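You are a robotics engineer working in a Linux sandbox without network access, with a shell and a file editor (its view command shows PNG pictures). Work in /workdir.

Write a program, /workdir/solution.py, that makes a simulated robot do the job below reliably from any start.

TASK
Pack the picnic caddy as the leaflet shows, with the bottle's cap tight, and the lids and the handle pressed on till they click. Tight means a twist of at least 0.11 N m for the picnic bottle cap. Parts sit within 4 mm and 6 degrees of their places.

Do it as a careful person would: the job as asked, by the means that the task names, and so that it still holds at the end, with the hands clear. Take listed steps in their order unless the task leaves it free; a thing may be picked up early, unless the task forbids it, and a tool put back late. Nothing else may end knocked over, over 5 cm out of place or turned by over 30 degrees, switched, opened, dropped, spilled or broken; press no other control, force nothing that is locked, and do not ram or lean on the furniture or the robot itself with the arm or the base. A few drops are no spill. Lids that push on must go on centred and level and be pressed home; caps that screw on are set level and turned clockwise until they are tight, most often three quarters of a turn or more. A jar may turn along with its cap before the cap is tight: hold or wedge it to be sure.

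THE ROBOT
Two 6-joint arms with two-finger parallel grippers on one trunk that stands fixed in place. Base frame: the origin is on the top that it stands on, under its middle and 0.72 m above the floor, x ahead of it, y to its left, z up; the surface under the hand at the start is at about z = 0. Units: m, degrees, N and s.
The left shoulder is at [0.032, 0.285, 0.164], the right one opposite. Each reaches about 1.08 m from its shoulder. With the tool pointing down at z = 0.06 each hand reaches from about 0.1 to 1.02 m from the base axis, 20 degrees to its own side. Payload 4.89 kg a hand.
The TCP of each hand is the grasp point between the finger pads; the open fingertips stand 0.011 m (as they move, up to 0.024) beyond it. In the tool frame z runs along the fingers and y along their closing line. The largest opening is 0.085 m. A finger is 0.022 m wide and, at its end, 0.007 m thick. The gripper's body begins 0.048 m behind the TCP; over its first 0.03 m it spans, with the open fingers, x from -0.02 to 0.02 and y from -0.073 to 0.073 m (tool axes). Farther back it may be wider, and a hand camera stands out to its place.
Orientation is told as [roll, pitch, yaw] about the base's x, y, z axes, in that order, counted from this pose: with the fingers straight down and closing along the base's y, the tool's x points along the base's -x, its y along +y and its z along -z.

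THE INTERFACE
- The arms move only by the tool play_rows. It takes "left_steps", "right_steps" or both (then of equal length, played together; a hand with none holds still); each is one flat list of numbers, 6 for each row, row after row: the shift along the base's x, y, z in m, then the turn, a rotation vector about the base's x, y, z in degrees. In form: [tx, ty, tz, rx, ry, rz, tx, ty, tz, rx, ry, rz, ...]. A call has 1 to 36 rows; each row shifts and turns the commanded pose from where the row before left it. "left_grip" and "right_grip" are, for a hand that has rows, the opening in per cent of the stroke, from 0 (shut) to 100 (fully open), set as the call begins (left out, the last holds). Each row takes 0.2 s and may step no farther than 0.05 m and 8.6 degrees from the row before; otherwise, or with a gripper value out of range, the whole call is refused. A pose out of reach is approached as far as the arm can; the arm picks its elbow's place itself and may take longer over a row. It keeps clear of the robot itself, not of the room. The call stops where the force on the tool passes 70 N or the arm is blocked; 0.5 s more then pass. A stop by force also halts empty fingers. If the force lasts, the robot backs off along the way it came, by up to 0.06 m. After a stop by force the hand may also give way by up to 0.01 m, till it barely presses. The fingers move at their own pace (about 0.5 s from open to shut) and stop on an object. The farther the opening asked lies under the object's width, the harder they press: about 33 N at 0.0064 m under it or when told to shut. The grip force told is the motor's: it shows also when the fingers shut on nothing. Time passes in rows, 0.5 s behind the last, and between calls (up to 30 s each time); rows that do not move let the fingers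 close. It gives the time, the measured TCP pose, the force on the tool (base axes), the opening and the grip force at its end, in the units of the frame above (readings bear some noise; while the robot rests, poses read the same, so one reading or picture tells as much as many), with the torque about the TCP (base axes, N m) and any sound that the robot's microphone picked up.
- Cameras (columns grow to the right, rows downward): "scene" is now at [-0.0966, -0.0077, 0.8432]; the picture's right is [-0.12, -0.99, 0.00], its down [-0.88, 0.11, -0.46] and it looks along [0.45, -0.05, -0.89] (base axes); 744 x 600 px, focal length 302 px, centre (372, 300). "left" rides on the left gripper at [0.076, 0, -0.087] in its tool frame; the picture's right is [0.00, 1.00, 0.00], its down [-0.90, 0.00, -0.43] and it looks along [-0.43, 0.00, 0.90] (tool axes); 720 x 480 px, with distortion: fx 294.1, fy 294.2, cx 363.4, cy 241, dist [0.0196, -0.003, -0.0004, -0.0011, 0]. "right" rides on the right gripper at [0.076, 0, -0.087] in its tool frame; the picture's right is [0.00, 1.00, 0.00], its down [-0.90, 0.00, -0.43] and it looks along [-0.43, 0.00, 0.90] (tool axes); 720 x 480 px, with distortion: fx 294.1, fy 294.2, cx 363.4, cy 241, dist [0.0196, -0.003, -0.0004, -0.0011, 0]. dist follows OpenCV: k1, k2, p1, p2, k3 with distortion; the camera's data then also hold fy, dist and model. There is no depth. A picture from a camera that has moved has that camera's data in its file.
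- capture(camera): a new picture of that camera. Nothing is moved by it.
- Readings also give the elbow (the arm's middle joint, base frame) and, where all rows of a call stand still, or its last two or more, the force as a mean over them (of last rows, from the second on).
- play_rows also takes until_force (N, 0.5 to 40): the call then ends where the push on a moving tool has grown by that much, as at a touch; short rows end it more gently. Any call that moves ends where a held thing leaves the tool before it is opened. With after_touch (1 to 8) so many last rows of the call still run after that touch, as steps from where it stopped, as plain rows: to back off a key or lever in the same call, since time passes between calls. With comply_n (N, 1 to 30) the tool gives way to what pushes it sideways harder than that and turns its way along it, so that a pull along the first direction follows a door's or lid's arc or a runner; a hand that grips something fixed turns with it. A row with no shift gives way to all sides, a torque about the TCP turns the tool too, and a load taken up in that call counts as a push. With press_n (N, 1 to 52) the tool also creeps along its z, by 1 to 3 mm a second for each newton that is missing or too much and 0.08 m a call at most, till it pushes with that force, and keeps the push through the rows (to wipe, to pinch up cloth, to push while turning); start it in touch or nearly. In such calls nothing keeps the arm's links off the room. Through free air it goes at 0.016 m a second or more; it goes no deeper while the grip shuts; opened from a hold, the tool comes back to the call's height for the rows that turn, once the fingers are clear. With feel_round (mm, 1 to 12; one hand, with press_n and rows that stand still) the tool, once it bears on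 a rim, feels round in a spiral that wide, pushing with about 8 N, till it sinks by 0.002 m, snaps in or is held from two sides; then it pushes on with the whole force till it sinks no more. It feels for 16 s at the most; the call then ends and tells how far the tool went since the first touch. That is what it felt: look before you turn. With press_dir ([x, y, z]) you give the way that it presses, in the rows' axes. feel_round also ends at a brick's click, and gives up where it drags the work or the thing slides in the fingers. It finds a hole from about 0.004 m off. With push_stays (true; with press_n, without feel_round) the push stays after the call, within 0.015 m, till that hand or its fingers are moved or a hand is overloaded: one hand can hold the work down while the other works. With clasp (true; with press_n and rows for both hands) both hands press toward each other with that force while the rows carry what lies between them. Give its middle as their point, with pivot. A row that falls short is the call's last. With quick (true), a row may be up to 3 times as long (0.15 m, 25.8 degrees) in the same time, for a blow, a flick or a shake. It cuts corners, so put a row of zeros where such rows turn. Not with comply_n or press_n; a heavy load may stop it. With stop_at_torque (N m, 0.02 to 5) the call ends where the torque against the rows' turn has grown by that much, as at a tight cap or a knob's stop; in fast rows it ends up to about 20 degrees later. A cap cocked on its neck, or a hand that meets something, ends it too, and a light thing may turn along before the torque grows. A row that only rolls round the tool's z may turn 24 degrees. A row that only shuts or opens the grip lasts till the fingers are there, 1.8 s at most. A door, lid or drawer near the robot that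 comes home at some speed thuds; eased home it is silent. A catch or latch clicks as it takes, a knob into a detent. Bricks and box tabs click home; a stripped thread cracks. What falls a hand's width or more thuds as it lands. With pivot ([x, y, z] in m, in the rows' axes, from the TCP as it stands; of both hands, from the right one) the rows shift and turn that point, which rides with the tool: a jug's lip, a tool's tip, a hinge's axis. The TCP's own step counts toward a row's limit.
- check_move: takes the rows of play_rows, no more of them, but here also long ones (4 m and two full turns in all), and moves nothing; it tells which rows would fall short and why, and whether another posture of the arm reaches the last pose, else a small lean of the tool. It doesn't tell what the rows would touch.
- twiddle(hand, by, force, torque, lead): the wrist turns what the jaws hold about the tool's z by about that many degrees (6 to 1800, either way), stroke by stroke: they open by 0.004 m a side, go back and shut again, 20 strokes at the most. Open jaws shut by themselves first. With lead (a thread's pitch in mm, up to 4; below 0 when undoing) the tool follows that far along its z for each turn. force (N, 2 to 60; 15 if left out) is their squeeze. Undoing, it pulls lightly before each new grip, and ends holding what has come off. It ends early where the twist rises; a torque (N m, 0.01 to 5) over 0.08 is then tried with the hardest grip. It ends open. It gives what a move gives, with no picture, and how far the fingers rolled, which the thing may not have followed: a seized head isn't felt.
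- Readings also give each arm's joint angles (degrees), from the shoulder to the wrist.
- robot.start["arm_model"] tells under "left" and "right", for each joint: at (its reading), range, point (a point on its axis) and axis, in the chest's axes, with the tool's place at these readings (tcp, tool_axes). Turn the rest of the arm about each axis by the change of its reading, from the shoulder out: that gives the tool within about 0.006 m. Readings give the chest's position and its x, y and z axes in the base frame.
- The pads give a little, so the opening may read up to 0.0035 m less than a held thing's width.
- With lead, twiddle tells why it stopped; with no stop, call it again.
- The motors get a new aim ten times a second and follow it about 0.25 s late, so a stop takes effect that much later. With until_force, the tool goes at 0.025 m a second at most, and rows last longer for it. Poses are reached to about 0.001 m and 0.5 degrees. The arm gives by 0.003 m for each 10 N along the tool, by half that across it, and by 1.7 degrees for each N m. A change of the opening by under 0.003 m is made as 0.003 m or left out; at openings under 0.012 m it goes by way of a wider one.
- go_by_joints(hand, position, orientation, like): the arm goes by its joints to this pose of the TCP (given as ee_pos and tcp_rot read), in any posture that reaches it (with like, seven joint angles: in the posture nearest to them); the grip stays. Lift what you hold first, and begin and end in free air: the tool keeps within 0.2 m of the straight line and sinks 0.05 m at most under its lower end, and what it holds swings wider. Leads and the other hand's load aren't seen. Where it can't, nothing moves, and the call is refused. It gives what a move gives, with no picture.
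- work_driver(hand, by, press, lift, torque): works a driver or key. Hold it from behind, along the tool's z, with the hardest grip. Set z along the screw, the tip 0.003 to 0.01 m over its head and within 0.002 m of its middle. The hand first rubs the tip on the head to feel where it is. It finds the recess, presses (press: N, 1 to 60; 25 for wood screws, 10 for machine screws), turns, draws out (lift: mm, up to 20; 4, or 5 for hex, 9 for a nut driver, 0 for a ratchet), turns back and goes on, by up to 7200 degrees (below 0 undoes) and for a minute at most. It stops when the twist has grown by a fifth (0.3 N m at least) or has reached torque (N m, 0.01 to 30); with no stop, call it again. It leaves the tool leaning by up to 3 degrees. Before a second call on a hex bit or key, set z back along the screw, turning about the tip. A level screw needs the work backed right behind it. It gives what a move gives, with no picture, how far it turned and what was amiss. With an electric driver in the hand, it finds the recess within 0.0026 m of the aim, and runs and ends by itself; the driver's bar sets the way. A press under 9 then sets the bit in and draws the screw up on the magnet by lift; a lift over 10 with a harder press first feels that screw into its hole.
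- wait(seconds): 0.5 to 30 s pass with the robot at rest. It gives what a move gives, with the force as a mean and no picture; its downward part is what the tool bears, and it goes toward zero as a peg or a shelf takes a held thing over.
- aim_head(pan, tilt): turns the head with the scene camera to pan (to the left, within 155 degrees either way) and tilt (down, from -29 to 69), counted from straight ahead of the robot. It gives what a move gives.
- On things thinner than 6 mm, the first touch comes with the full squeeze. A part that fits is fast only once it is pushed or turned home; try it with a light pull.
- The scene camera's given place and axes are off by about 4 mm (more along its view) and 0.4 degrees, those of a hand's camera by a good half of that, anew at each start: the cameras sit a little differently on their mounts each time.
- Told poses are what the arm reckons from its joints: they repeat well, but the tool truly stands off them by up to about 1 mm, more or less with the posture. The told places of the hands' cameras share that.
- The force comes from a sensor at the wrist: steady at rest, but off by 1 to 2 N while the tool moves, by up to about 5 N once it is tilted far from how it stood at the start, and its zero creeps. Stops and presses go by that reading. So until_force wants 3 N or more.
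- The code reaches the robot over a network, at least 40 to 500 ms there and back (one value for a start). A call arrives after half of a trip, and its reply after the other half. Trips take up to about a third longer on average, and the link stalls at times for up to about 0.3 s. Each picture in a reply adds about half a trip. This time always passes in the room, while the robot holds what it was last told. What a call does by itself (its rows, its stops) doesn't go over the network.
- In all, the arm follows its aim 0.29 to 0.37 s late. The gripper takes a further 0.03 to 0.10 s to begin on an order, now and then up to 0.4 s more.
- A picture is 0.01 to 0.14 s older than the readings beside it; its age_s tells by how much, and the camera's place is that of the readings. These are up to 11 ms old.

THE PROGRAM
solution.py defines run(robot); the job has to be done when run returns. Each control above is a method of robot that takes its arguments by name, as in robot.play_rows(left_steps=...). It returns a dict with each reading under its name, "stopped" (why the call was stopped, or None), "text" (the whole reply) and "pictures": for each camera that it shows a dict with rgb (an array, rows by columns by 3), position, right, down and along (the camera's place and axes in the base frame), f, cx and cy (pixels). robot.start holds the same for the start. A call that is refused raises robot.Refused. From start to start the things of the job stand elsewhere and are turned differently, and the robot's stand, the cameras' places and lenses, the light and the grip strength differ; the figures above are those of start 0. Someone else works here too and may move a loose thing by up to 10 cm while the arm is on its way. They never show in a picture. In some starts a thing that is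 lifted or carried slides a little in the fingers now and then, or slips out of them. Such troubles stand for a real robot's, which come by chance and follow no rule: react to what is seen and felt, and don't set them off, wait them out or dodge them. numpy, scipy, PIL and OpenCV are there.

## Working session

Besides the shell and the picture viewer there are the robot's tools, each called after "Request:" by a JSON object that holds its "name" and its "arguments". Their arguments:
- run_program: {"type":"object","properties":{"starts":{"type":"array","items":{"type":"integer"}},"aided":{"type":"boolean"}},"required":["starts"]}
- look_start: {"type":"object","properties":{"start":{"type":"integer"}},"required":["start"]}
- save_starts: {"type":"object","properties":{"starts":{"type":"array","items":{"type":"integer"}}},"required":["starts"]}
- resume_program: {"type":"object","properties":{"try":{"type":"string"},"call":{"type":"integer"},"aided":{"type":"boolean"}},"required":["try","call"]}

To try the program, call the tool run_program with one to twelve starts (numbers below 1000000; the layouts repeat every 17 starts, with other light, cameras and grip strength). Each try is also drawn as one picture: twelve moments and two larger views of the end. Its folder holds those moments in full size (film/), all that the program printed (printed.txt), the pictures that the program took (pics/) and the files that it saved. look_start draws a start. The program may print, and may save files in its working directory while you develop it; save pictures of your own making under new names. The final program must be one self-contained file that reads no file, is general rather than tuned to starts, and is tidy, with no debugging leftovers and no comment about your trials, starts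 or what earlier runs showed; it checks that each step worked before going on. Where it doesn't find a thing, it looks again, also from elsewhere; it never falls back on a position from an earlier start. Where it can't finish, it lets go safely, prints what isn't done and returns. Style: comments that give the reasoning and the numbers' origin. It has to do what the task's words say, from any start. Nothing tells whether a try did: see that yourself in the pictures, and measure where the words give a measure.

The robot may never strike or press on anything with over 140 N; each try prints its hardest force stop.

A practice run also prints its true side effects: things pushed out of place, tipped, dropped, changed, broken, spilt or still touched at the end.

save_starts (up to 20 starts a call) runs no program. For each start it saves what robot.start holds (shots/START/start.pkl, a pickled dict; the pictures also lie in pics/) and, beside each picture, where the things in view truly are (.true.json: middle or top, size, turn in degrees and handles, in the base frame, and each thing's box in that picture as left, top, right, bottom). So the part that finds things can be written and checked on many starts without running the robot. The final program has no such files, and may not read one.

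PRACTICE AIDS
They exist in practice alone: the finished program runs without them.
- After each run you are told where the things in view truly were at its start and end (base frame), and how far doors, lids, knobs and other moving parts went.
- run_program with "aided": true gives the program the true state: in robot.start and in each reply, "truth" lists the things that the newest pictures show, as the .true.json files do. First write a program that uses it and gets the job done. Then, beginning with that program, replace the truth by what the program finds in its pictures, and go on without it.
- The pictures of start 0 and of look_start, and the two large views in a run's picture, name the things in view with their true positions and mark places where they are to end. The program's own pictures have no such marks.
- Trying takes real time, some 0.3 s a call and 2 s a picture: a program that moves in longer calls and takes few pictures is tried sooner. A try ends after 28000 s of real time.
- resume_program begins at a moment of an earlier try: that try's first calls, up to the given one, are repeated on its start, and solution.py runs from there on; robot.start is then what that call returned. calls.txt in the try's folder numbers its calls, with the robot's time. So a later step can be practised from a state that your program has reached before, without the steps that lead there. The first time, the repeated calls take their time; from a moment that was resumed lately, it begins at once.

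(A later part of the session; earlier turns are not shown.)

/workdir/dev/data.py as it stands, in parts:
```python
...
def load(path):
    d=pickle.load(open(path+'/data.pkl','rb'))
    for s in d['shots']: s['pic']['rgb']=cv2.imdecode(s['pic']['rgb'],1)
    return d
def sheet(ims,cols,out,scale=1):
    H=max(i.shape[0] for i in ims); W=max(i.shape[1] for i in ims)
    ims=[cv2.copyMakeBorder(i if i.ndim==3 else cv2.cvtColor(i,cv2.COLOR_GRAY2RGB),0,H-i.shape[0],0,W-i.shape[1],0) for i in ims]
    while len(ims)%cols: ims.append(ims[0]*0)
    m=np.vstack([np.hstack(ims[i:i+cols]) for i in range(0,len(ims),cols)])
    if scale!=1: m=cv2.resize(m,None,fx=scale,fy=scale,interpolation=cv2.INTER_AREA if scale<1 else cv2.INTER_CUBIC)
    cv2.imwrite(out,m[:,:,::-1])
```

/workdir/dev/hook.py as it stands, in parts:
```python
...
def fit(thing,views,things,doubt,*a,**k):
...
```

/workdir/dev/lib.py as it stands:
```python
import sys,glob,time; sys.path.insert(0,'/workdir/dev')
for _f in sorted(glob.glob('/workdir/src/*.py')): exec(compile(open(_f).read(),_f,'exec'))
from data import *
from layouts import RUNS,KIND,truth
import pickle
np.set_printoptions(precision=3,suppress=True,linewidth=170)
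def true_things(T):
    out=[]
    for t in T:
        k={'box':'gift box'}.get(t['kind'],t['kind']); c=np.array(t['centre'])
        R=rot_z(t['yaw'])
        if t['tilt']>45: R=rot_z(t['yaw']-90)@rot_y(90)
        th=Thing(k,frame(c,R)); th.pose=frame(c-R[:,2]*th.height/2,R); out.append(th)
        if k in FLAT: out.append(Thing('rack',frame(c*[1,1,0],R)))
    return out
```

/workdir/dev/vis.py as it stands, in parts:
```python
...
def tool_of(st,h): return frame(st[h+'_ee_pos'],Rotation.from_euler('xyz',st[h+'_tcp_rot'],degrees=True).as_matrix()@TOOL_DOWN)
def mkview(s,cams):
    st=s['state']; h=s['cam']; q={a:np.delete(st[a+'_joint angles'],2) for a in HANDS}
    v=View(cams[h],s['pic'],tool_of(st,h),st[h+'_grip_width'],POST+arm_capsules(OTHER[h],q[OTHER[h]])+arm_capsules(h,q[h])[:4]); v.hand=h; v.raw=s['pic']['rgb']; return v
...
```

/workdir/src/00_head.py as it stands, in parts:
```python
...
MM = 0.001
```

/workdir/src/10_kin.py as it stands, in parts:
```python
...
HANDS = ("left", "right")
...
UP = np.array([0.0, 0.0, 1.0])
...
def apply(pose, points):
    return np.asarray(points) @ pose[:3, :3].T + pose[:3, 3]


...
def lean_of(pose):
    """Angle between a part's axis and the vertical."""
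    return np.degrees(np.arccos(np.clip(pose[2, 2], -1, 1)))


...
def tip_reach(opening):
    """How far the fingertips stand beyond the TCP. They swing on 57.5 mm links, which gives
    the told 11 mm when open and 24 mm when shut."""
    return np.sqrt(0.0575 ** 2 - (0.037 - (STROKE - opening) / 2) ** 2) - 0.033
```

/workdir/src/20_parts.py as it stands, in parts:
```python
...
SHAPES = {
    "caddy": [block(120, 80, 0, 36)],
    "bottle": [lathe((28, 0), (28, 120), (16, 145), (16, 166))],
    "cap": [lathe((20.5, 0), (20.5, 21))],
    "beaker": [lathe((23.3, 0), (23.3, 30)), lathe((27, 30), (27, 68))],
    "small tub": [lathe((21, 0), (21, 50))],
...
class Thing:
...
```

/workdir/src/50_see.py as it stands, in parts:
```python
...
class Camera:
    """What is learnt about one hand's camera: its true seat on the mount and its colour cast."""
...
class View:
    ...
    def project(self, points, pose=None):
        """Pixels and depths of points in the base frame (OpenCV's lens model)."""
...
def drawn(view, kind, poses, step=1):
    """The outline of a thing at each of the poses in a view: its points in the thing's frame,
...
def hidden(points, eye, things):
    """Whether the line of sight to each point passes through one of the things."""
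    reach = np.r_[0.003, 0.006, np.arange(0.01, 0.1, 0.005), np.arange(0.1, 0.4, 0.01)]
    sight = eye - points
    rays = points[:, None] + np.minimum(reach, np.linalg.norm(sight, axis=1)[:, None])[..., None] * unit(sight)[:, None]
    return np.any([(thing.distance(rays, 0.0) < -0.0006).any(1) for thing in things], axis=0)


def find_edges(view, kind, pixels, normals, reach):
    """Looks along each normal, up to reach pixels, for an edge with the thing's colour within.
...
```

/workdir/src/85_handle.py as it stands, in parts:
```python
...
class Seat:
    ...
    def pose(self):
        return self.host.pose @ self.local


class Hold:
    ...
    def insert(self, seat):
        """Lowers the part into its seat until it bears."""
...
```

```bash
cd /workdir
for r in 2 6 7; do grep -B1 -A2 "cap turned" runs/019_start$r/log.txt | grep -v capture | sed 's/  */ /g; s/.press_dir.: \[0, 0, -1\], //' | cut -c1-230; done | head -12
f() { ./lg $1 | sed -n "/$2/,/$3/p" | grep "fit\|short\|true\|shot" | sed 's/#[0-9]* capture [a-z]* //; s/ r=\[[^]]*\]//' | paste -sd' ' | sed 's/shot/\n&/g' | cut -c1-330 | head -$4; }; f 019_start2 "== pack the small lid" "== pack the medium lid" 9;  f 019_start2 "== pack the large lid" "SETBACK" 6; f 019_start7 "== pack the cap" "== tighten" 10
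```

```text
#351 t=647 play_ r n=10 {'press_n': 20, 'stop_at_torque': 0.17} p=[449.8 -42.7 193.5] F=[-1.4 -0.3 2.6] T=[ 0. -0.06 -0.01] w=40.8/37 STOP stopped in row 9 (right hand): the torque grew by the amount 
 cap turned 724.2 sank -6.008498716689154 stopped in row 9 (right hand): the torque grew by the amount asked; the commanded pose is now the measured one [0.0, -0.06, -0.01]
 true [('bottle', [0.448, -0.041, 0.089], -130.0, 0, [0.006, 0.172]), ('cap', [0.448, -0.042, 0.165], 91.0, 0, [0.154, 0.175])]
#325 t=532 play_ r n=12 {'press_n': 20, 'stop_at_torque': 0.17} p=[ 432.1 -116.3 198.3] F=[ 0.4 -0.9 2.6] T=[-0.01 0.06 0.01] w=33.3/0 STOP stopped in row 5 (right hand): the torque grew by the amount 
 cap turned 739.1 sank -11.066525714598042 stopped in row 5 (right hand): the torque grew by the amount asked; the commanded pose is now the measured one [-0.01, 0.06, 0.01]
 true [('bottle', [0.423, -0.116, 0.089], -128.0, 1, [0.006, 0.173]), ('cap', [0.422, -0.115, 0.165], 163.0, 1, [0.154, 0.176])]
#458 t=864 play_ r n=4 {'press_n': 20, 'stop_at_torque': 0.17} p=[401.7 -68. 199. ] F=[-0.2 1.5 3.4] T=[-0.22 0.08 0.02] w=29.6/0 STOP stopped in row 4 (right hand): the torque grew by the amount 
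 cap turned 749.8 sank -11.719167799461056 stopped in row 4 (right hand): the torque grew by the amount asked; the commanded pose is now the measured one [-0.22, 0.08, 0.02]
 true [('bottle', [0.392, -0.072, 0.089], 57.0, 1, [0.006, 0.173]), ('cap', [0.393, -0.07, 0.165], 41.0, 1, [0.154, 0.176])]

shot94  fit small lid d=[0.24 -0.45 0.] share=0.55 n=58 err=[1.4 -1.6 -0.5] 
shot95  fit small lid d=[-0.12 -0.04 0.] share=0.53 n=58 err=[1.3 -1.7 -0.5] 
shot96  fit small lid d=[1.11 0.98 0.12] share=0.56 n=42 err=[1.1 -0.4 -0.4]  fit small lid d=[-1.64 1.18 2.76] share=0.59 n=43 err=[-0.7 -2.5 -3.]  fit caddy d=[-0.19 -0.52 -0.19] share=0.60 n=130 err=[1.6 -0.9 0.1]  fit small tub d=[0.25 1.87 0.03] share=0.46 n=56 err=[1. -1.5 0.1] 
shot97  fit caddy d=[0.3 0.35 -0.05] share=0.65 n=105 err=[1.2 -1.2 0.1]  short [0.39 -0.3 9.7] 
shot98  true [(small tub, [0.452, 0.042, 0.031], -49.0, 0, [0.006, 0.056]), (small lid, [0.451, 0.04, 0.063], 109.0, 0, [0.056, 0.069])] 
shot99  fit small lid d=[1.17 0.72 0.11] share=0.48 n=41 err=[1.5 0.3 0.2]  fit small lid d=[-0.84 0.84 1.76] share=0.60 n=42 err=[0.2 -1.2 -1.5]  fit caddy d=[-0.11 -0.13 -0.1] share=0.59 n=130 err=[1.4 -1.1 -0.]  fit small tub d=[-0.17 0.04 0.] share=0.48 n=57 err=[0.8 -1.9 -0.] 
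shot100  fit caddy d=[-0.14 0.02 -0.03] share=0.69 n=107 err=[1.5 -1.1 -0.1]  short [-0.08 0.33 10.24] 
shot101  true [(small tub, [0.452, 0.042, 0.031], -49.0, 0, [0.006, 0.056]), (small lid, [0.451, 0.04, 0.063], 109.0, 0, [0.056, 0.069])]  short [0.58 0.23 0.1] 

shot112  fit large lid d=[-0.01 0.69 0.] share=0.67 n=58 err=[1.8 -0.7 -0.5] 
shot113  fit large lid d=[0.03 -0.2 0.] share=0.70 n=58 err=[1.8 -0.9 -0.5] 
shot114  fit large lid d=[-0.27 -0.46 0.17] share=0.59 n=43 err=[0.4 -0.7 0.1]  fit large lid d=[-1.17 -0.55 0.94] share=0.79 n=44 err=[0.4 0.2 -0.6]  fit caddy d=[0.19 0.29 -0.11] share=0.74 n=113 err=[1.1 -1. 0.3]  fit large tub d=[-0.58 -1.02 0.01] share=0.25 n=55 err=[1.7 0.2 0.3]

shot27  fit cap d=[1.38 0.56 0.] share=0.78 n=62 err=[-0.9 -0.1 -0.5] 
shot28  fit cap d=[0.36 -0.01 0.] share=0.77 n=62 err=[-0.6 -0.2 -0.5] 
shot29  fit cap d=[0.21 0.24 0.07] share=0.60 n=37 err=[-0.4 -0.4 0.4]  fit cap d=[-1.13 0.23 1.22] share=0.78 n=37 err=[-1.6 0.2 -0.7]  fit caddy d=[0.07 -0.57 -0.01] share=0.85 n=138 err=[-0.9 -1. -0.4]  fit bottle d=[0.72 -0.73 0.01] share=0.56 n=90 err=[-1.9 -0.3 -0.5] 
shot30  fit caddy d=[0.03 0.23 -0.09] share=0.86 n=138 err=[-0.9 -1.2 -0.5]  short [0.14 -0.28 12.69] 
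shot31  true [(bottle, [0.393, -0.074, 0.089], 78.0, 0, [0.006, 0.172]), (cap, [0.391, -0.074, 0.183], 48.0, 0, [0.172, 0.193])] 
shot32  fit cap d=[0.17 0.11 0.06] share=0.66 n=37 err=[0. -0.6 -0.9]  fit cap d=[-0.74 0.11 0.8] share=0.80 n=38 err=[-0.8 -0.2 -1.6]  fit caddy d=[-0.1 -0.2 -0.1] share=0.86 n=139 err=[-0.8 -1. -0.6]  fit bottle d=[-0.08 0.03 -0.] share=0.55 n=93 err=[-1.7 -0.3 -0.7] 
shot33  fit caddy d=[0.03 -0.02 -0.05] share=0.85 n=138 err=[-0.9 -1. -0.7]  short [0.5 0.78 12.26] 
shot34  true [(bottle, [0.393, -0.074, 0.089], 78.0, 0, [0.006, 0.172]), (cap, [0.392, -0.073, 0.183], 48.0, 0, [0.172, 0.193])]  short [2.82 1.01 11.9] 
shot35  true [(bottle, [0.394, -0.074, 0.089], 77.0, 1, [0.006, 0.173]), (cap, [0.394, -0.072, 0.183], 47.0, 0, [0.172, 0.193])] 
```

```bash
cd /workdir && cat > dev/t_shape.py <<'E'
# ring corrections (mm) per kind by least squares over close views; per-view x,y free
from vis import *
def rows_for(s,f):
    cams={x:Camera() for x in HANDS}; cams[s['cam']].seat=s['seat']; v=mkview(s,cams); k=f['kind']
    T=[Thing(kk,p) for kk,p in s['things']]; me=min([t for t in T if t.kind==k],key=lambda t:np.linalg.norm(t.pose-f['after'])); T.remove(me)
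    P=fit(Thing(k,f['after']),[v],T,[2,2,0,0,0,0],(2,1.5))[0]; th=Thing(k,P)
    pts,px,n,seen=(a[0] for a in drawn(v,k,P[None])); seen[seen]=~hidden(apply(P,pts[seen]),v.pose[:3,3],T+[th]); pts,px,n=pts[seen],px[seen],n[seen]
    if len(pts)<15: return None
    off,sure=find_edges(v,k,px,n,1.5); r=np.hypot(pts[:,0],pts[:,1]); out=np.c_[pts[:,:2]/r[:,None],0*r]
    J=lambda d:((v.project(apply(P,pts+d*MM))[0]-px)*n).sum(1)
    top=pts[:,2]>th.height-0.0012; foot=pts[:,2]<0.0008; inner=top&(r<th.shape[-1].half_x[-1]-0.001)
    A=np.c_[J(out)*(top&~inner),J(UP)*top,J(out)*inner,J(out)*foot,J(out)*(~top&~foot)]
    return A,np.c_[J(np.array([1,0,0])),J(np.array([0,1,0]))],off,sure
G=collections.defaultdict(list)
for d in sorted(sum((glob.glob('/workdir/runs/'+a+'*') for a in sys.argv[1:]),[])):
    for s in load(d)['shots']:
        F=s.get('fits',[]); done=set()
        for i,f in enumerate(F):
            k=f['kind']
            if k in done or not SHAPES[k][0].is_round or f['share']<0.3 or lean_of(f['after'])>5: continue
            done.add(k); mode='table' if f['after'][2,3]<0.001 else 'hand' if list(f['doubt'])[:2]==[2,1] else 'packed'
            r=rows_for(s,f)
            if r: G[k.split()[-1],mode].append(r)
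print('kind mode n | topR topZ innerR footR sideR')
for key,R in sorted(G.items()):
    x=np.zeros(5); W=[r[3] for r in R]
    for it in range(4):
        H=np.eye(5)*0.5; g=np.zeros(5)
        for i,(A,B,off,sure) in enumerate(R):
            w=W[i]; Q=np.linalg.solve(B.T*w@B+1e-3*np.eye(2),B.T*w); A2=A-B@(Q@A); o2=off-B@(Q@off); H+=A2.T*w@A2; g+=A2.T*w@o2
            W[i]=sure/(1+((o2-A2@x)/0.8)**2)**2
        x=np.linalg.solve(H,g)
    print(key,len(R),x.round(2),'+-',(0.5*np.sqrt(np.diag(np.linalg.inv(H)))).round(2))
E
export OMP_NUM_THREADS=1 OPENBLAS_NUM_THREADS=1; time python dev/t_shape.py 019 016 | head -30
```

```text
kind mode n | topR topZ innerR footR sideR
('beaker', 'hand') 8 [ 0.3  -1.03  0.22  0.38  0.46] +- [0.05 0.14 0.04 0.11 0.07]
('beaker', 'packed') 8 [ 0.13 -0.67 -0.07  0.    0.21] +- [0.09 0.44 0.08 0.71 0.1 ]
('beaker', 'table') 16 [ 0.14 -1.1  -0.03  0.1   0.22] +- [0.03 0.14 0.03 0.07 0.05]
('bottle', 'hand') 4 [-0.11 -0.38  0.14 -0.23 -0.34] +- [0.11 0.58 0.1  0.42 0.19]
('bottle', 'packed') 11 [-0.23  0.41 -0.33  0.   -0.17] +- [0.06 0.56 0.06 0.71 0.09]
('bottle', 'table') 10 [-0.23 -0.02 -0.16  0.03  0.03] +- [0.05 0.4  0.05 0.2  0.08]
('cap', 'hand') 7 [-0.06 -0.3   0.   -0.09  0.  ] +- [0.06 0.26 0.71 0.17 0.71]
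('cap', 'packed') 16 [-0.09 -0.59  0.    0.23  0.16] +- [0.03 0.22 0.71 0.09 0.05]
('cap', 'table') 8 [-0.12 -0.56  0.    0.03  0.21] +- [0.05 0.32 0.71 0.13 0.07]
('lid', 'hand') 18 [-0.07 -0.22  0.   -0.12  0.06] +- [0.06 0.2  0.71 0.13 0.13]
('lid', 'packed') 11 [-0.37  0.47  0.   -0.32 -0.26] +- [0.09 0.44 0.71 0.17 0.11]
('lid', 'table') 34 [-0.21  0.18  0.   -0.27 -0.19] +- [0.04 0.19 0.71 0.08 0.06]
('tub', 'hand') 22 [ 0.02 -0.13  0.12 -0.08  0.03] +- [0.06 0.21 0.06 0.15 0.07]
('tub', 'packed') 25 [-0.11  0.7  -0.12  0.   -0.28] +- [0.08 0.46 0.08 0.71 0.08]
('tub', 'table') 31 [ 0.28 -0.92  0.25  0.1   0.13] +- [0.03 0.18 0.03 0.08 0.04]
real	0m14.175s
user	0m12.239s
sys	0m1.146s
```

```bash
cd /workdir && cat > /tmp/f.py <<'E'
import sys; sys.path.insert(0,'/workdir/dev')
from vis import *
ims=[]
for run,i in (('019_start2',94),('019_start7',27),('019_start6',None)):
    d=load('/workdir/runs/'+run)['shots']
    s=d[i] if i else d[2]
    cams={x:Camera() for x in HANDS}
    cams[s['cam']].seat=s.get('seat',np.eye(4)); v=mkview(s,cams); T=tool_of(s['state'],s['cam']); tip=tip_reach(0.085); print(run,s['cam'],tip,s['state'][s['cam']+'_grip_width'])
    sc=5; im=cv2.resize(np.clip(v.rgb.clip(0)**0.7*150,0,255).astype(np.uint8),None,fx=sc,fy=sc,interpolation=cv2.INTER_CUBIC)
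    for sg in (-1,1):
        for p in itertools.product((-0.011,0.011),(sg*0.0425,sg*0.0495),(tip,tip-0.0375)):
            cv2.circle(im,((v.project(apply(T,p))[0]+0.5)*sc).astype(int),2,(255,0,255),-1)
    for sg in (-1,1):
        c=(v.project(apply(T,[0,sg*0.05,tip-0.018]))[0]*sc).astype(int); ims.append(im[c[1]-230:c[1]+200,c[0]-180:c[0]+180])
sheet([ims[i] for i in (0,2,4,1,3,5)],3,'/tmp/a.png')
E
python /tmp/f.py
```

```text
019_start2 left 0.01101420225336363 0.0851
019_start7 right 0.01101420225336363 0.0853
019_start6 left 0.01101420225336363 0.0851
```

View /tmp/a.png

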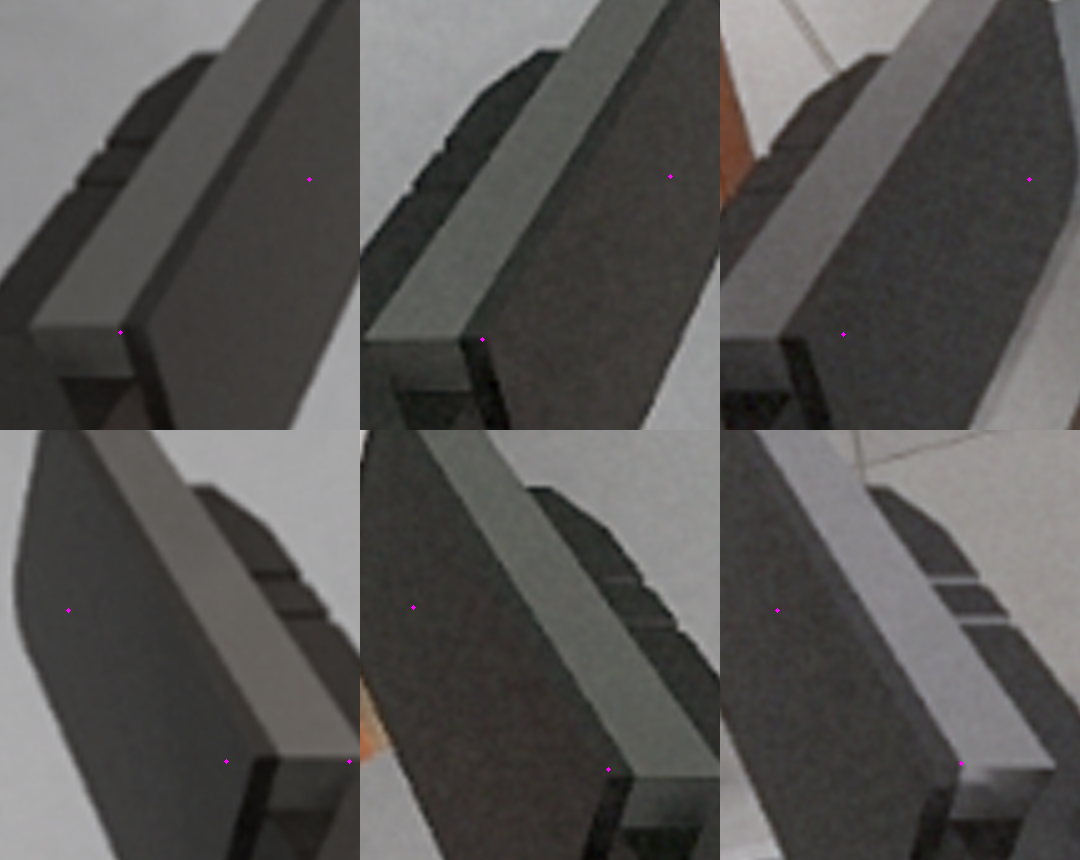

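```bash
cd /workdir && ls && wc -l src/*.py && cat src/00_head.py src/20_parts.py
```

```text
build.py
dev
lg
lgs
mont.py
pics
runs
shots
sm
solution.py
src
start0
   13 src/00_head.py
  131 src/10_kin.py
  124 src/20_parts.py
  171 src/30_room.py
  151 src/40_plan.py
  317 src/50_see.py
  109 src/60_find.py
  119 src/70_arms.py
  186 src/80_table.py
  167 src/85_handle.py
  164 src/90_job.py
 1652 total
"""Pack the picnic caddy as its leaflet shows."""
import collections
import copy
import functools
import itertools

import cv2
import numpy as np
from scipy.spatial.transform import Rotation

MM = 0.001




# ======================================================================================
# The things of the job
# ======================================================================================
class Solid:
    """A round or a square solid, given by sections (half x, half y, height) and its y, in mm."""

    def __init__(self, is_round, sections, y=0.0):
        self.is_round, self.offset = is_round, np.array([0, y * MM, 0])
        self.half_x, self.half_y, self.z = np.array(sections, float).T * MM

    def distance(self, points):
        x, y, z = np.moveaxis(points - self.offset, -1, 0)
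        half_x = np.interp(z, self.z, self.half_x)
        if self.is_round:
            beyond = [np.hypot(x, y) - half_x]
        else:
            beyond = [abs(x) - half_x, abs(y) - np.interp(z, self.z, self.half_y)]
        beyond = np.array(beyond + [np.maximum(self.z[0] - z, z - self.z[-1])])
        return np.linalg.norm(np.maximum(beyond, 0), axis=0) + np.minimum(beyond.max(0), 0)

    def skin(self):
        """Points on the solid's sides, at most 12 mm apart in height."""
        z = np.linspace(self.z[0], self.z[-1], int(np.ptp(self.z) / 0.012) + 2)
        angles = np.radians(np.arange(0, 360, 22.5))
        ring = np.stack([np.cos(angles), np.sin(angles)], 1)
        if not self.is_round:
            ring /= abs(ring).max(1, keepdims=True)
        half = np.stack([np.interp(z, self.z, self.half_x), np.interp(z, self.z, self.half_y)], 1)
        return np.c_[(half[:, None] * ring).reshape(-1, 2), np.repeat(z, len(ring))] + self.offset


class Loop:
    """A round bar bent to a rectangle with round corners, upright along x. The sizes (mm) are
    those of the bar's middle line, and the bar's radius."""

    is_round = False

    def __init__(self, half_x, bottom, top, corner, radius):
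        self.middle, self.corner, self.radius = (bottom + top) / 2 * MM * UP, corner * MM, radius * MM
        self.inner = np.array([half_x - corner, (top - bottom) / 2 - corner]) * MM
        self.z = np.array([bottom - radius, top + radius]) * MM
        angles = np.radians(np.arange(5, 366, 10))
        out = np.stack([np.cos(angles), np.sin(angles)], 1)
        arcs = self.inner * np.sign(out) + self.corner * out
        run = np.r_[0, np.cumsum(np.linalg.norm(np.diff(arcs, axis=0), axis=1))]
        x, z = (np.interp(np.arange(40) / 40 * run[-1], run, values) for values in arcs.T)
        self.line = np.stack([x, 0 * x, z], 1) + self.middle
        self.tangents = unit(np.roll(self.line, -1, axis=0) - np.roll(self.line, 1, axis=0))

    def distance(self, points):
        beyond = abs(points - self.middle)[..., ::2] - self.inner
        aside = np.linalg.norm(np.maximum(beyond, 0), axis=-1) + np.minimum(beyond.max(-1), 0) - self.corner
        return np.hypot(aside, points[..., 1]) - self.radius

    def skin(self):
        across = np.array([0.0, 1.0, 0.0])
        return np.vstack([self.line + self.radius * out for out in (across, -across, np.cross(self.tangents, across))])


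def lathe(*profile):
    return Solid(True, [(radius, radius, z) for radius, z in profile])


def block(half_x, half_y, bottom, top):
    return Solid(False, [(half_x, half_y, bottom), (half_x, half_y, top)])


# Shapes in mm, measured in close pictures. A thing's origin is the middle of its foot; flat
# parts are wide along their x.
SHAPES = {
    "caddy": [block(120, 80, 0, 36)],
    "bottle": [lathe((28, 0), (28, 120), (16, 145), (16, 166))],
    "cap": [lathe((20.5, 0), (20.5, 21))],
    "beaker": [lathe((23.3, 0), (23.3, 30)), lathe((27, 30), (27, 68))],
    "small tub": [lathe((21, 0), (21, 50))],
    "medium tub": [lathe((24, 0), (24, 60))],
    "large tub": [lathe((27, 0), (27, 70))],
    "small lid": [lathe((24.5, 0), (24.5, 13))],
    "medium lid": [lathe((27.5, 0), (27.5, 13))],
    "large lid": [lathe((30.5, 0), (30.5, 13))],
    "fork": [Solid(False, [(6, 2.5, 0), (6, 2.5, 70), (4, 2, 94), (12, 2, 104), (10.7, 1.2, 136)])],
    "spoon": [Solid(False, [(6, 2.5, 0), (6, 2.5, 70), (4, 2, 98)]),
              Solid(False, [(4, 0.5, 98), (11, 0.5, 105), (14, 0.5, 117), (11, 0.5, 130), (4, 0.5, 137)], y=-3)],
    "handle": [block(14, 3.5, 0, 152), block(21, 12, 26, 30), Loop(44, 158, 195, 12, 5.5)],
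    "rack": [block(27, 16, 0, 29)],  # the wood round one flat part's slot
    "leaflet": [Solid(False, [(210, 96.5, 0), (210, 3, 265)])],
    "gift box": [block(125, 85, 0, 210)],
    "wall": [block(10, 1500, 0, 1500)],
}
SIZES = ("small", "medium", "large")
TUBS = tuple(size + " tub" for size in SIZES)
LIDS = tuple(size + " lid" for size in SIZES)
FLAT = ("fork", "spoon", "handle")

# The caddy's x runs to the right of the leaflet's view from above, its y to the back.
# Wells are (x, y, radius) and slots (x, y, half x, half y), measured on the caddy's top.
WELLS = {"bottle": (-80, 40, 29.0), "beaker": (80, 40, 24.4), "small tub": (-80, -43, 22.1),
         "medium tub": (0, -43, 25.1), "large tub": (80, -43, 28.1)}
SLOTS = {"fork": (-22, 50, 6.5, 3.03), "spoon": (22, 50, 6.5, 3.03), "handle": (0, 0, 15.5, 4.35)}
CADDY_TOP, WELL_FLOOR = 0.036, 0.006


class Thing:
    def __init__(self, kind, pose):
        self.kind, self.pose, self.shape = kind, pose, SHAPES[kind]
        self.is_round = self.shape[0].is_round
        self.height = self.shape[-1].z[-1]
        self.skin = np.vstack([solid.skin() for solid in self.shape])
        self.bound = np.linalg.norm(self.skin - self.height / 2 * UP, axis=1).max()

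    @property
    def middle(self):
        return apply(self.pose, self.height / 2 * UP)

    def distance(self, points, far=0.1):
        """Signed distance of points from the thing; beyond far it is not worked out."""
        result = np.full(points.shape[:-1], far)
        near = ((points - self.middle) ** 2).sum(-1) < (self.bound + far) ** 2
        if near.any():
            local = (points[near] - self.pose[:3, 3]) @ self.pose[:3, :3]
            result[near] = np.min([solid.distance(local) for solid in self.shape], 0)
        return result
```

```bash
cd /workdir && cat src/70_arms.py src/80_table.py
```

```text
# ======================================================================================
# Driving the robot
# ======================================================================================
class Setback(Exception):
    """Something went otherwise than planned; the step is begun afresh from what is then seen."""


def steps_between(poses):
    """The rows that lead from each pose to the next."""
    turns = Rotation.from_matrix(poses[1:, :3, :3] @ poses[:-1, :3, :3].transpose(0, 2, 1))
    return np.c_[np.diff(poses[:, :3, 3], axis=0), turns.as_rotvec(degrees=True)]


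class Arms:
    """The robot's controls in terms of poses and paths, with its latest readings."""

    def __init__(self, robot):
        self.robot, self.readings = robot, robot.start
        self.cameras = {hand: Camera() for hand in HANDS}
        self.aims = {}  # the commanded poses, where they are known
        self.clicks = 0  # how many have been heard

    def call(self, control, **arguments):
        self.readings = getattr(self.robot, control)(**arguments)
        self.clicks += any(sound in str(self.readings.get("heard")) for sound in ("snap", "click"))
        return self.readings

    def joints(self, hand):
        return np.delete(self.readings[hand + "_joint angles"], 2)  # the third reading is a dummy

    def tool(self, hand):
        turn = Rotation.from_euler("xyz", self.readings[hand + "_tcp_rot"], degrees=True)
        return frame(self.readings[hand + "_ee_pos"], turn.as_matrix() @ TOOL_DOWN)

    def opening(self, hand):
        return self.readings[hand + "_grip_width"]

    def capsules(self, hand):
        """The rest of the robot, as it now stands in this hand's way."""
        return POST + arm_capsules(OTHER[hand], self.joints(OTHER[hand]))

    def rows(self, hand, rows, opening=None, **options):
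        """Plays rows of steps and tells why they were stopped, if they were."""
        self.aims.pop(hand, None)
        if opening is not None:
            options[hand + "_grip"] = float(np.clip(100 * opening / STROKE, 0, 100))
        reply = self.call("play_rows", **{hand + "_steps": np.ravel(rows).tolist()}, **options)
        return reply["stopped"] or ("out of reach" if "out of reach" in reply["text"] else None)

    def through(self, hand, poses, opening=None, **options):
        """Takes the tool through the poses, one a row, and lets it come to rest. Rows count from
        the commanded pose, which friction keeps the measured one up to 0.7 mm away from."""
        for batch in np.array_split(poses, np.arange(35, len(poses), 35)):
            stops = np.array([self.aims.get(hand, self.tool(hand)), *batch, batch[-1]])
            stopped = self.rows(hand, steps_between(stops), opening, **options)
            if stopped:
                return stopped
            # The commanded pose is not told, and stops and presses shift it. So the reckoning of
            # it is drawn toward the measured pose after each move long enough to break friction.
            miss = (self.tool(hand) - stops[-1])[:3, 3]
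            moved = np.linalg.norm((stops[-1] - stops[0])[:3, 3]) > 0.004
            self.aims[hand] = shifted(stops[-1], miss * (1 if np.linalg.norm(miss) > 0.002 else 0.5 * moved))
        log('     off',miss*1000)
        return None

    def straight(self, hand, goal, step=0.012, opening=None, **options):
        """Takes the tool to the goal in a straight line, in steps of at most that length."""
        start = self.tool(hand)
        shift, turn = goal[:3, 3] - start[:3, 3], Rotation.from_matrix(goal[:3, :3] @ start[:3, :3].T)
        count = int(max(np.linalg.norm(shift) / step, np.degrees(turn.magnitude()) / 3)) + 1
        poses = [frame(start[:3, 3] + share * shift, (turn ** share).as_matrix() @ start[:3, :3])
                 for share in np.arange(1, count + 1) / count]
        return self.through(hand, poses, opening, **options)

    def allows(self, hand, *paths):
        """Whether the robot, which keeps its own distance from itself, would follow these paths
        of joint angles one after the other."""
        picked = [path[np.linspace(-1, len(path) - 1, 36 // len(paths) + 1).astype(int)[1:]] for path in paths]
        poses = np.array([self.tool(hand), *arm_chain(hand, np.vstack(picked))[0]])
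        try:
            return "fall short" not in self.robot.check_move(**{hand + "_steps": steps_between(poses).ravel().tolist()})["text"]
        except self.robot.Refused:
            return False

    def follow(self, sweep, path):
        """Plays a path of joint angles: at 0.2 m/s in the open, and down to a third of that where
        room is tight, because the arm lags behind its rows and so cuts corners."""
        if abs(path[-1] - path[0]).max() < 0.5:
            return
        poses = arm_chain(sweep.hand, path)[0]
        shifts, turns = np.linalg.norm(steps_between(poses).reshape(-1, 2, 3), axis=2).T
        rows = np.max([shifts / 0.04, turns / 7, abs(np.diff(path, axis=0)).max(1) / 9], axis=0)
        tight = 1 - sweep.slack(path).min(1).clip(0) / sweep.AMPLE
        clock = np.r_[0, np.cumsum(rows * (1 + tight[1:] + tight[:-1]))]
        middles = np.arange(np.ceil(clock[-1]) + 2) + 0.5
        ticks = np.cumsum(np.minimum(np.minimum(middles, middles[::-1]) / 2, 1))  # eased over two rows at each end
        ticks *= clock[-1] / ticks[-1]
        joints = np.stack([np.interp(ticks, clock, angles) for angles in path.T], 1)
        stopped = self.through(sweep.hand, arm_chain(sweep.hand, joints)[0])
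        if stopped:
            raise Setback(f"the {sweep.hand} arm was stopped on its way: {stopped}")

    def set_opening(self, hand, opening):
        self.through(hand, [self.aims.get(hand, self.tool(hand))], opening)

    def press(self, hand, force, rows, **options):
        """Plays rows while pushing straight down. The push works by a commanded pose that lies
        deeper than the tool, by the told 0.3 mm a newton; it stays there for the next move."""
        stopped = self.rows(hand, rows, press_n=force, press_dir=[0, 0, -1], **options)
        if not stopped:
            self.aims[hand] = shifted(self.tool(hand), -0.0003 * force * UP)
        return stopped

    def look(self, hand):
        picture = self.robot.capture(camera=hand)["pictures"][hand]
        own = arm_capsules(hand, self.joints(hand))[:4]
        return View(self.cameras[hand], picture, self.tool(hand), self.opening(hand), self.capsules(hand) + own)


# ======================================================================================
# Keeping track of what is on the table
# ======================================================================================
PARTS = ["bottle", "cap", "beaker", "beaker", "spoon", "fork", *TUBS, *LIDS, "handle"]  # in the leaflet's order
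TALL = ["caddy", "gift box", "leaflet", "bottle", "handle", "spoon", "fork"]
NEEDED = ["caddy"] + PARTS
LEAST_SHARE = 0.25  # of an outline, so much lies on edges where the thing truly is, and far less elsewhere
LOOKOUT = 0.37  # a hand so high clears the leaflet, the tallest thing, by 0.09 m


class Table:
    """Where the things are, as far as the cameras have shown, and how to get about among them."""

    def __init__(self, arms):
        self.arms = arms
        self.loose = []  # whatever stands by itself
        self.packed = {}  # part: its pose in the caddy's frame
        self.fast = set()  # the packed parts that are screwed tight or clicked home
        self.fixtures = []  # racks and the wall
        self.hints = []  # where lost things were last
        self.hold = None  # the part in a hand, if any

    @property
    def things(self):
        return self.loose + list(self.packed) + self.fixtures

    @property
    def caddy(self):
        return next((thing for thing in self.loose if thing.kind == "caddy"), None)

    def move_caddy(self, pose):
        self.caddy.pose = pose
        for part, seat in self.packed.items():
            part.pose = pose @ seat

    def put(self, part, pose):
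        """Notes that the part is in the caddy, at this pose."""
        self.loose = [thing for thing in self.loose if thing is not part]
        part.pose, self.packed[part] = pose, np.linalg.inv(self.caddy.pose) @ pose

    def missing(self, kinds):
        """Those of the kinds, with their repeats, that are not accounted for."""
        known = collections.Counter(thing.kind for thing in self.things)
        return list((collections.Counter(kinds) - known).elements())

    def sweep(self, hand):
        """The judge of this hand's postures, with the part that it may hold."""
        load = self.hold.part if self.hold and self.hold.hand == hand else None
        skin = None if load is None else apply(self.hold.within, load.skin)
        things = [thing for thing in self.things if thing is not load]
        return Sweep(hand, things, self.arms.capsules(hand), self.arms.opening(hand), skin)

    def go(self, hand, joints, *onward):
        """Moves the arm to these joint angles if there is a free way, and tells whether it did.
        The robot must also be willing to go on from there to any onward ones."""
        sweep = self.sweep(hand)
        if not np.isfinite(sweep.strain([joints])[0]):
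            return False
        path = sweep.route(self.arms.joints(hand), joints, DETOURS)
        if path is None or not self.arms.allows(hand, np.vstack([path, *onward])):
            return False
        try:
            self.arms.follow(sweep, path)
        finally:
            if self.hold:
                self.hold.track()
        return True

    def park(self, hand):
        """Folds the arm up out of the way, turned outward if there is room for its shoulder."""
        turn, roll = self.arms.joints(hand)[[0, 5]]
        return any(self.go(hand, posture(to, PARK_REACH, PARK_HEIGHT, roll))
                   for to in (min(turn, -20), min(turn, 0), turn))

    def look_round(self, hand, turn, reach, rolls):
        """Views from the lookout height, with the wrist rolled to each of these angles."""
        if abs(self.arms.joints(hand)[5] - rolls[-1]) < abs(self.arms.joints(hand)[5] - rolls[0]):
            rolls = rolls[::-1]
        return [self.arms.look(hand) for roll in rolls if self.go(hand, posture(turn, reach, LOOKOUT, roll))]

    def look_over(self, hand, spot, heights):
        """Views of a spot from above, from as many sides as there are heights."""
        base = (ARM_BASE * MIRROR[hand])[:2]
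        away = spot[:2] - base
        spot = base + unit(away) * np.clip(np.linalg.norm(away), 0.3, 0.72)
        rolls = np.linspace(-120, 120, len(heights)) * (1 if self.arms.joints(hand)[5] < 0 else -1)
        views = []
        for height, roll in zip(heights, rolls):
            for z in (height, max(height + 0.1, LOOKOUT)):
                joints, reachable = solve_joints(hand, frame([*spot, z], TOOL_DOWN))
                if reachable[0] and self.go(hand, np.r_[joints[0, :5], roll]):
                    views.append(self.arms.look(hand))
                    break
        return views

    def take_in(self, kinds, views, region=TABLE):
        """Adds what the views show of the missing things of these kinds."""
        for lying in (False, True):
            wanted = [kind for kind in self.missing(kinds) if not lying or kind in PARTS]
            for thing in search(wanted, views, self.things, lying, region):
                self.loose.append(thing)
                if thing.kind in FLAT and not lying:
                    self.fixtures.append(rack_of(thing))

    def lose(self, thing, reason):
        """Gives up a thing's place; the search for it will begin where it was last."""
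        self.hints.append(thing.middle)
        self.packed.pop(thing, None)
        self.loose = [other for other in self.loose if other is not thing]
        return Setback(f"the {thing.kind} {reason}")

    def see_again(self, view, part):
        """Corrects a part's pose from a close view."""
        if part in self.packed:
            self.see_caddy(view)
            doubt = [1.5, 1.5, 0.3, 0.2, 0.2, 0] if part.is_round else [0.3, 0.3, 0.3, 1.5, 0.3, 1]
            pose, share, _ = fit(part, [view], self.things, doubt, (5, 3, 2, 1.5))
            self.packed[part] = np.linalg.inv(self.caddy.pose) @ pose
        else:
            pose, share, _ = settle(part, [view], self.things, (10, 6, 3, 2, 1.5))
        if share < LEAST_SHARE:
            raise self.lose(part, "is not where it was")
        part.pose = pose

    def see_caddy(self, view):
        pose, share, _ = fit(self.caddy, [view], self.things, [3, 3, 0.5, 0, 0, 1.5], (8, 5, 3, 2, 1.5))
        if share < 0.4:
            raise self.lose(self.caddy, "is not where it was")
        self.move_caddy(pose)

    def find_lost(self):
        """Looks for the things whose places were given up, first round where they were last."""
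        views = []
        while self.hints and self.missing(NEEDED):
            spot = self.hints.pop()
            for hand in sorted(HANDS, key=lambda hand: np.linalg.norm(self.arms.tool(hand)[:3, 3] - spot)):
                if self.missing(NEEDED):
                    views += self.look_over(hand, spot, (0.25, 0.3, 0.25))
                    self.take_in(NEEDED, views, spot[:2] + np.array([[-0.25], [0.25]]))
        self.hints = []
        self.look_further(NEEDED, views)
        if self.missing(NEEDED):
            raise Setback("cannot find the " + ", the ".join(self.missing(NEEDED)))
        self.move_caddy(self.caddy.pose)

    def first_survey(self):
        """Finds the tall things, learns how each camera sits, then finds all the rest."""
        for hand in HANDS:
            tool = self.arms.tool(hand)
            self.arms.straight(hand, shifted(tool, max(LOOKOUT - tool[2, 3], 0) * UP), 0.03, STROKE)
        # A swinging shoulder would knock the bottle or the cutlery over, so the arms keep their
        # first joint still until it is known where those stand.
        views = [view for hand in HANDS
                 for view in self.look_round(hand, self.arms.joints(hand)[0], 0.36, (-150, -50, 50, 150))]
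        self.take_in(TALL, views)
        views += self.look_further(["caddy", "leaflet", "bottle", "spoon", "fork"], views)
        if self.caddy is None:
            raise Setback("the caddy is nowhere to be seen")
        for hand in sorted(HANDS, key=lambda hand: -self.arms.joints(hand)[0]):
            close = self.look_over(hand, self.caddy.middle, (0.14, 0.28, 0.2))
            own = [view for view in views if view.camera is self.arms.cameras[hand]] + close
            self.caddy.pose = fit(self.caddy, own, self.things, [3, 3, 0, 0, 0, 1], (8, 5, 3, 2, 1.5, 1.5),
                                  calibrate=True)[0]
            views += close + self.look_round(hand, 0, 0.36, (-130, 0, 130))
        self.loose, self.fixtures = [], []
        self.take_in(TALL + PARTS[1:4] + PARTS[6:12], views)
        self.look_further(["caddy", "leaflet"] + PARTS, views)
        back = max(apply(thing.pose, thing.skin)[:, 0].max() for thing in self.things)
        self.fixtures.append(Thing("wall", frame([back + 0.02, 0, 0])))  # it is no nearer than this

    def look_further(self, kinds, views=()):
        """Looks from one place after another, those first that swing a shoulder least, until
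        nothing of these kinds is missing. Gives the new views."""
        stations = [(hand, turn, reach) for hand in HANDS
                    for turn, reach in ((0, 0.36), (35, 0.4), (-35, 0.4), (10, 0.62), (-75, 0.36))]
        new = []
        while stations and self.missing(kinds):
            hand, turn, reach = min(stations, key=lambda at: abs(at[1] - self.arms.joints(at[0])[0]) + abs(at[1]) / 2)
            stations.remove((hand, turn, reach))
            more = self.look_round(hand, turn, reach, (-150, -50, 50, 150))
            if more:
                new += more
                self.take_in(kinds, [*views, *new])
        return new
```

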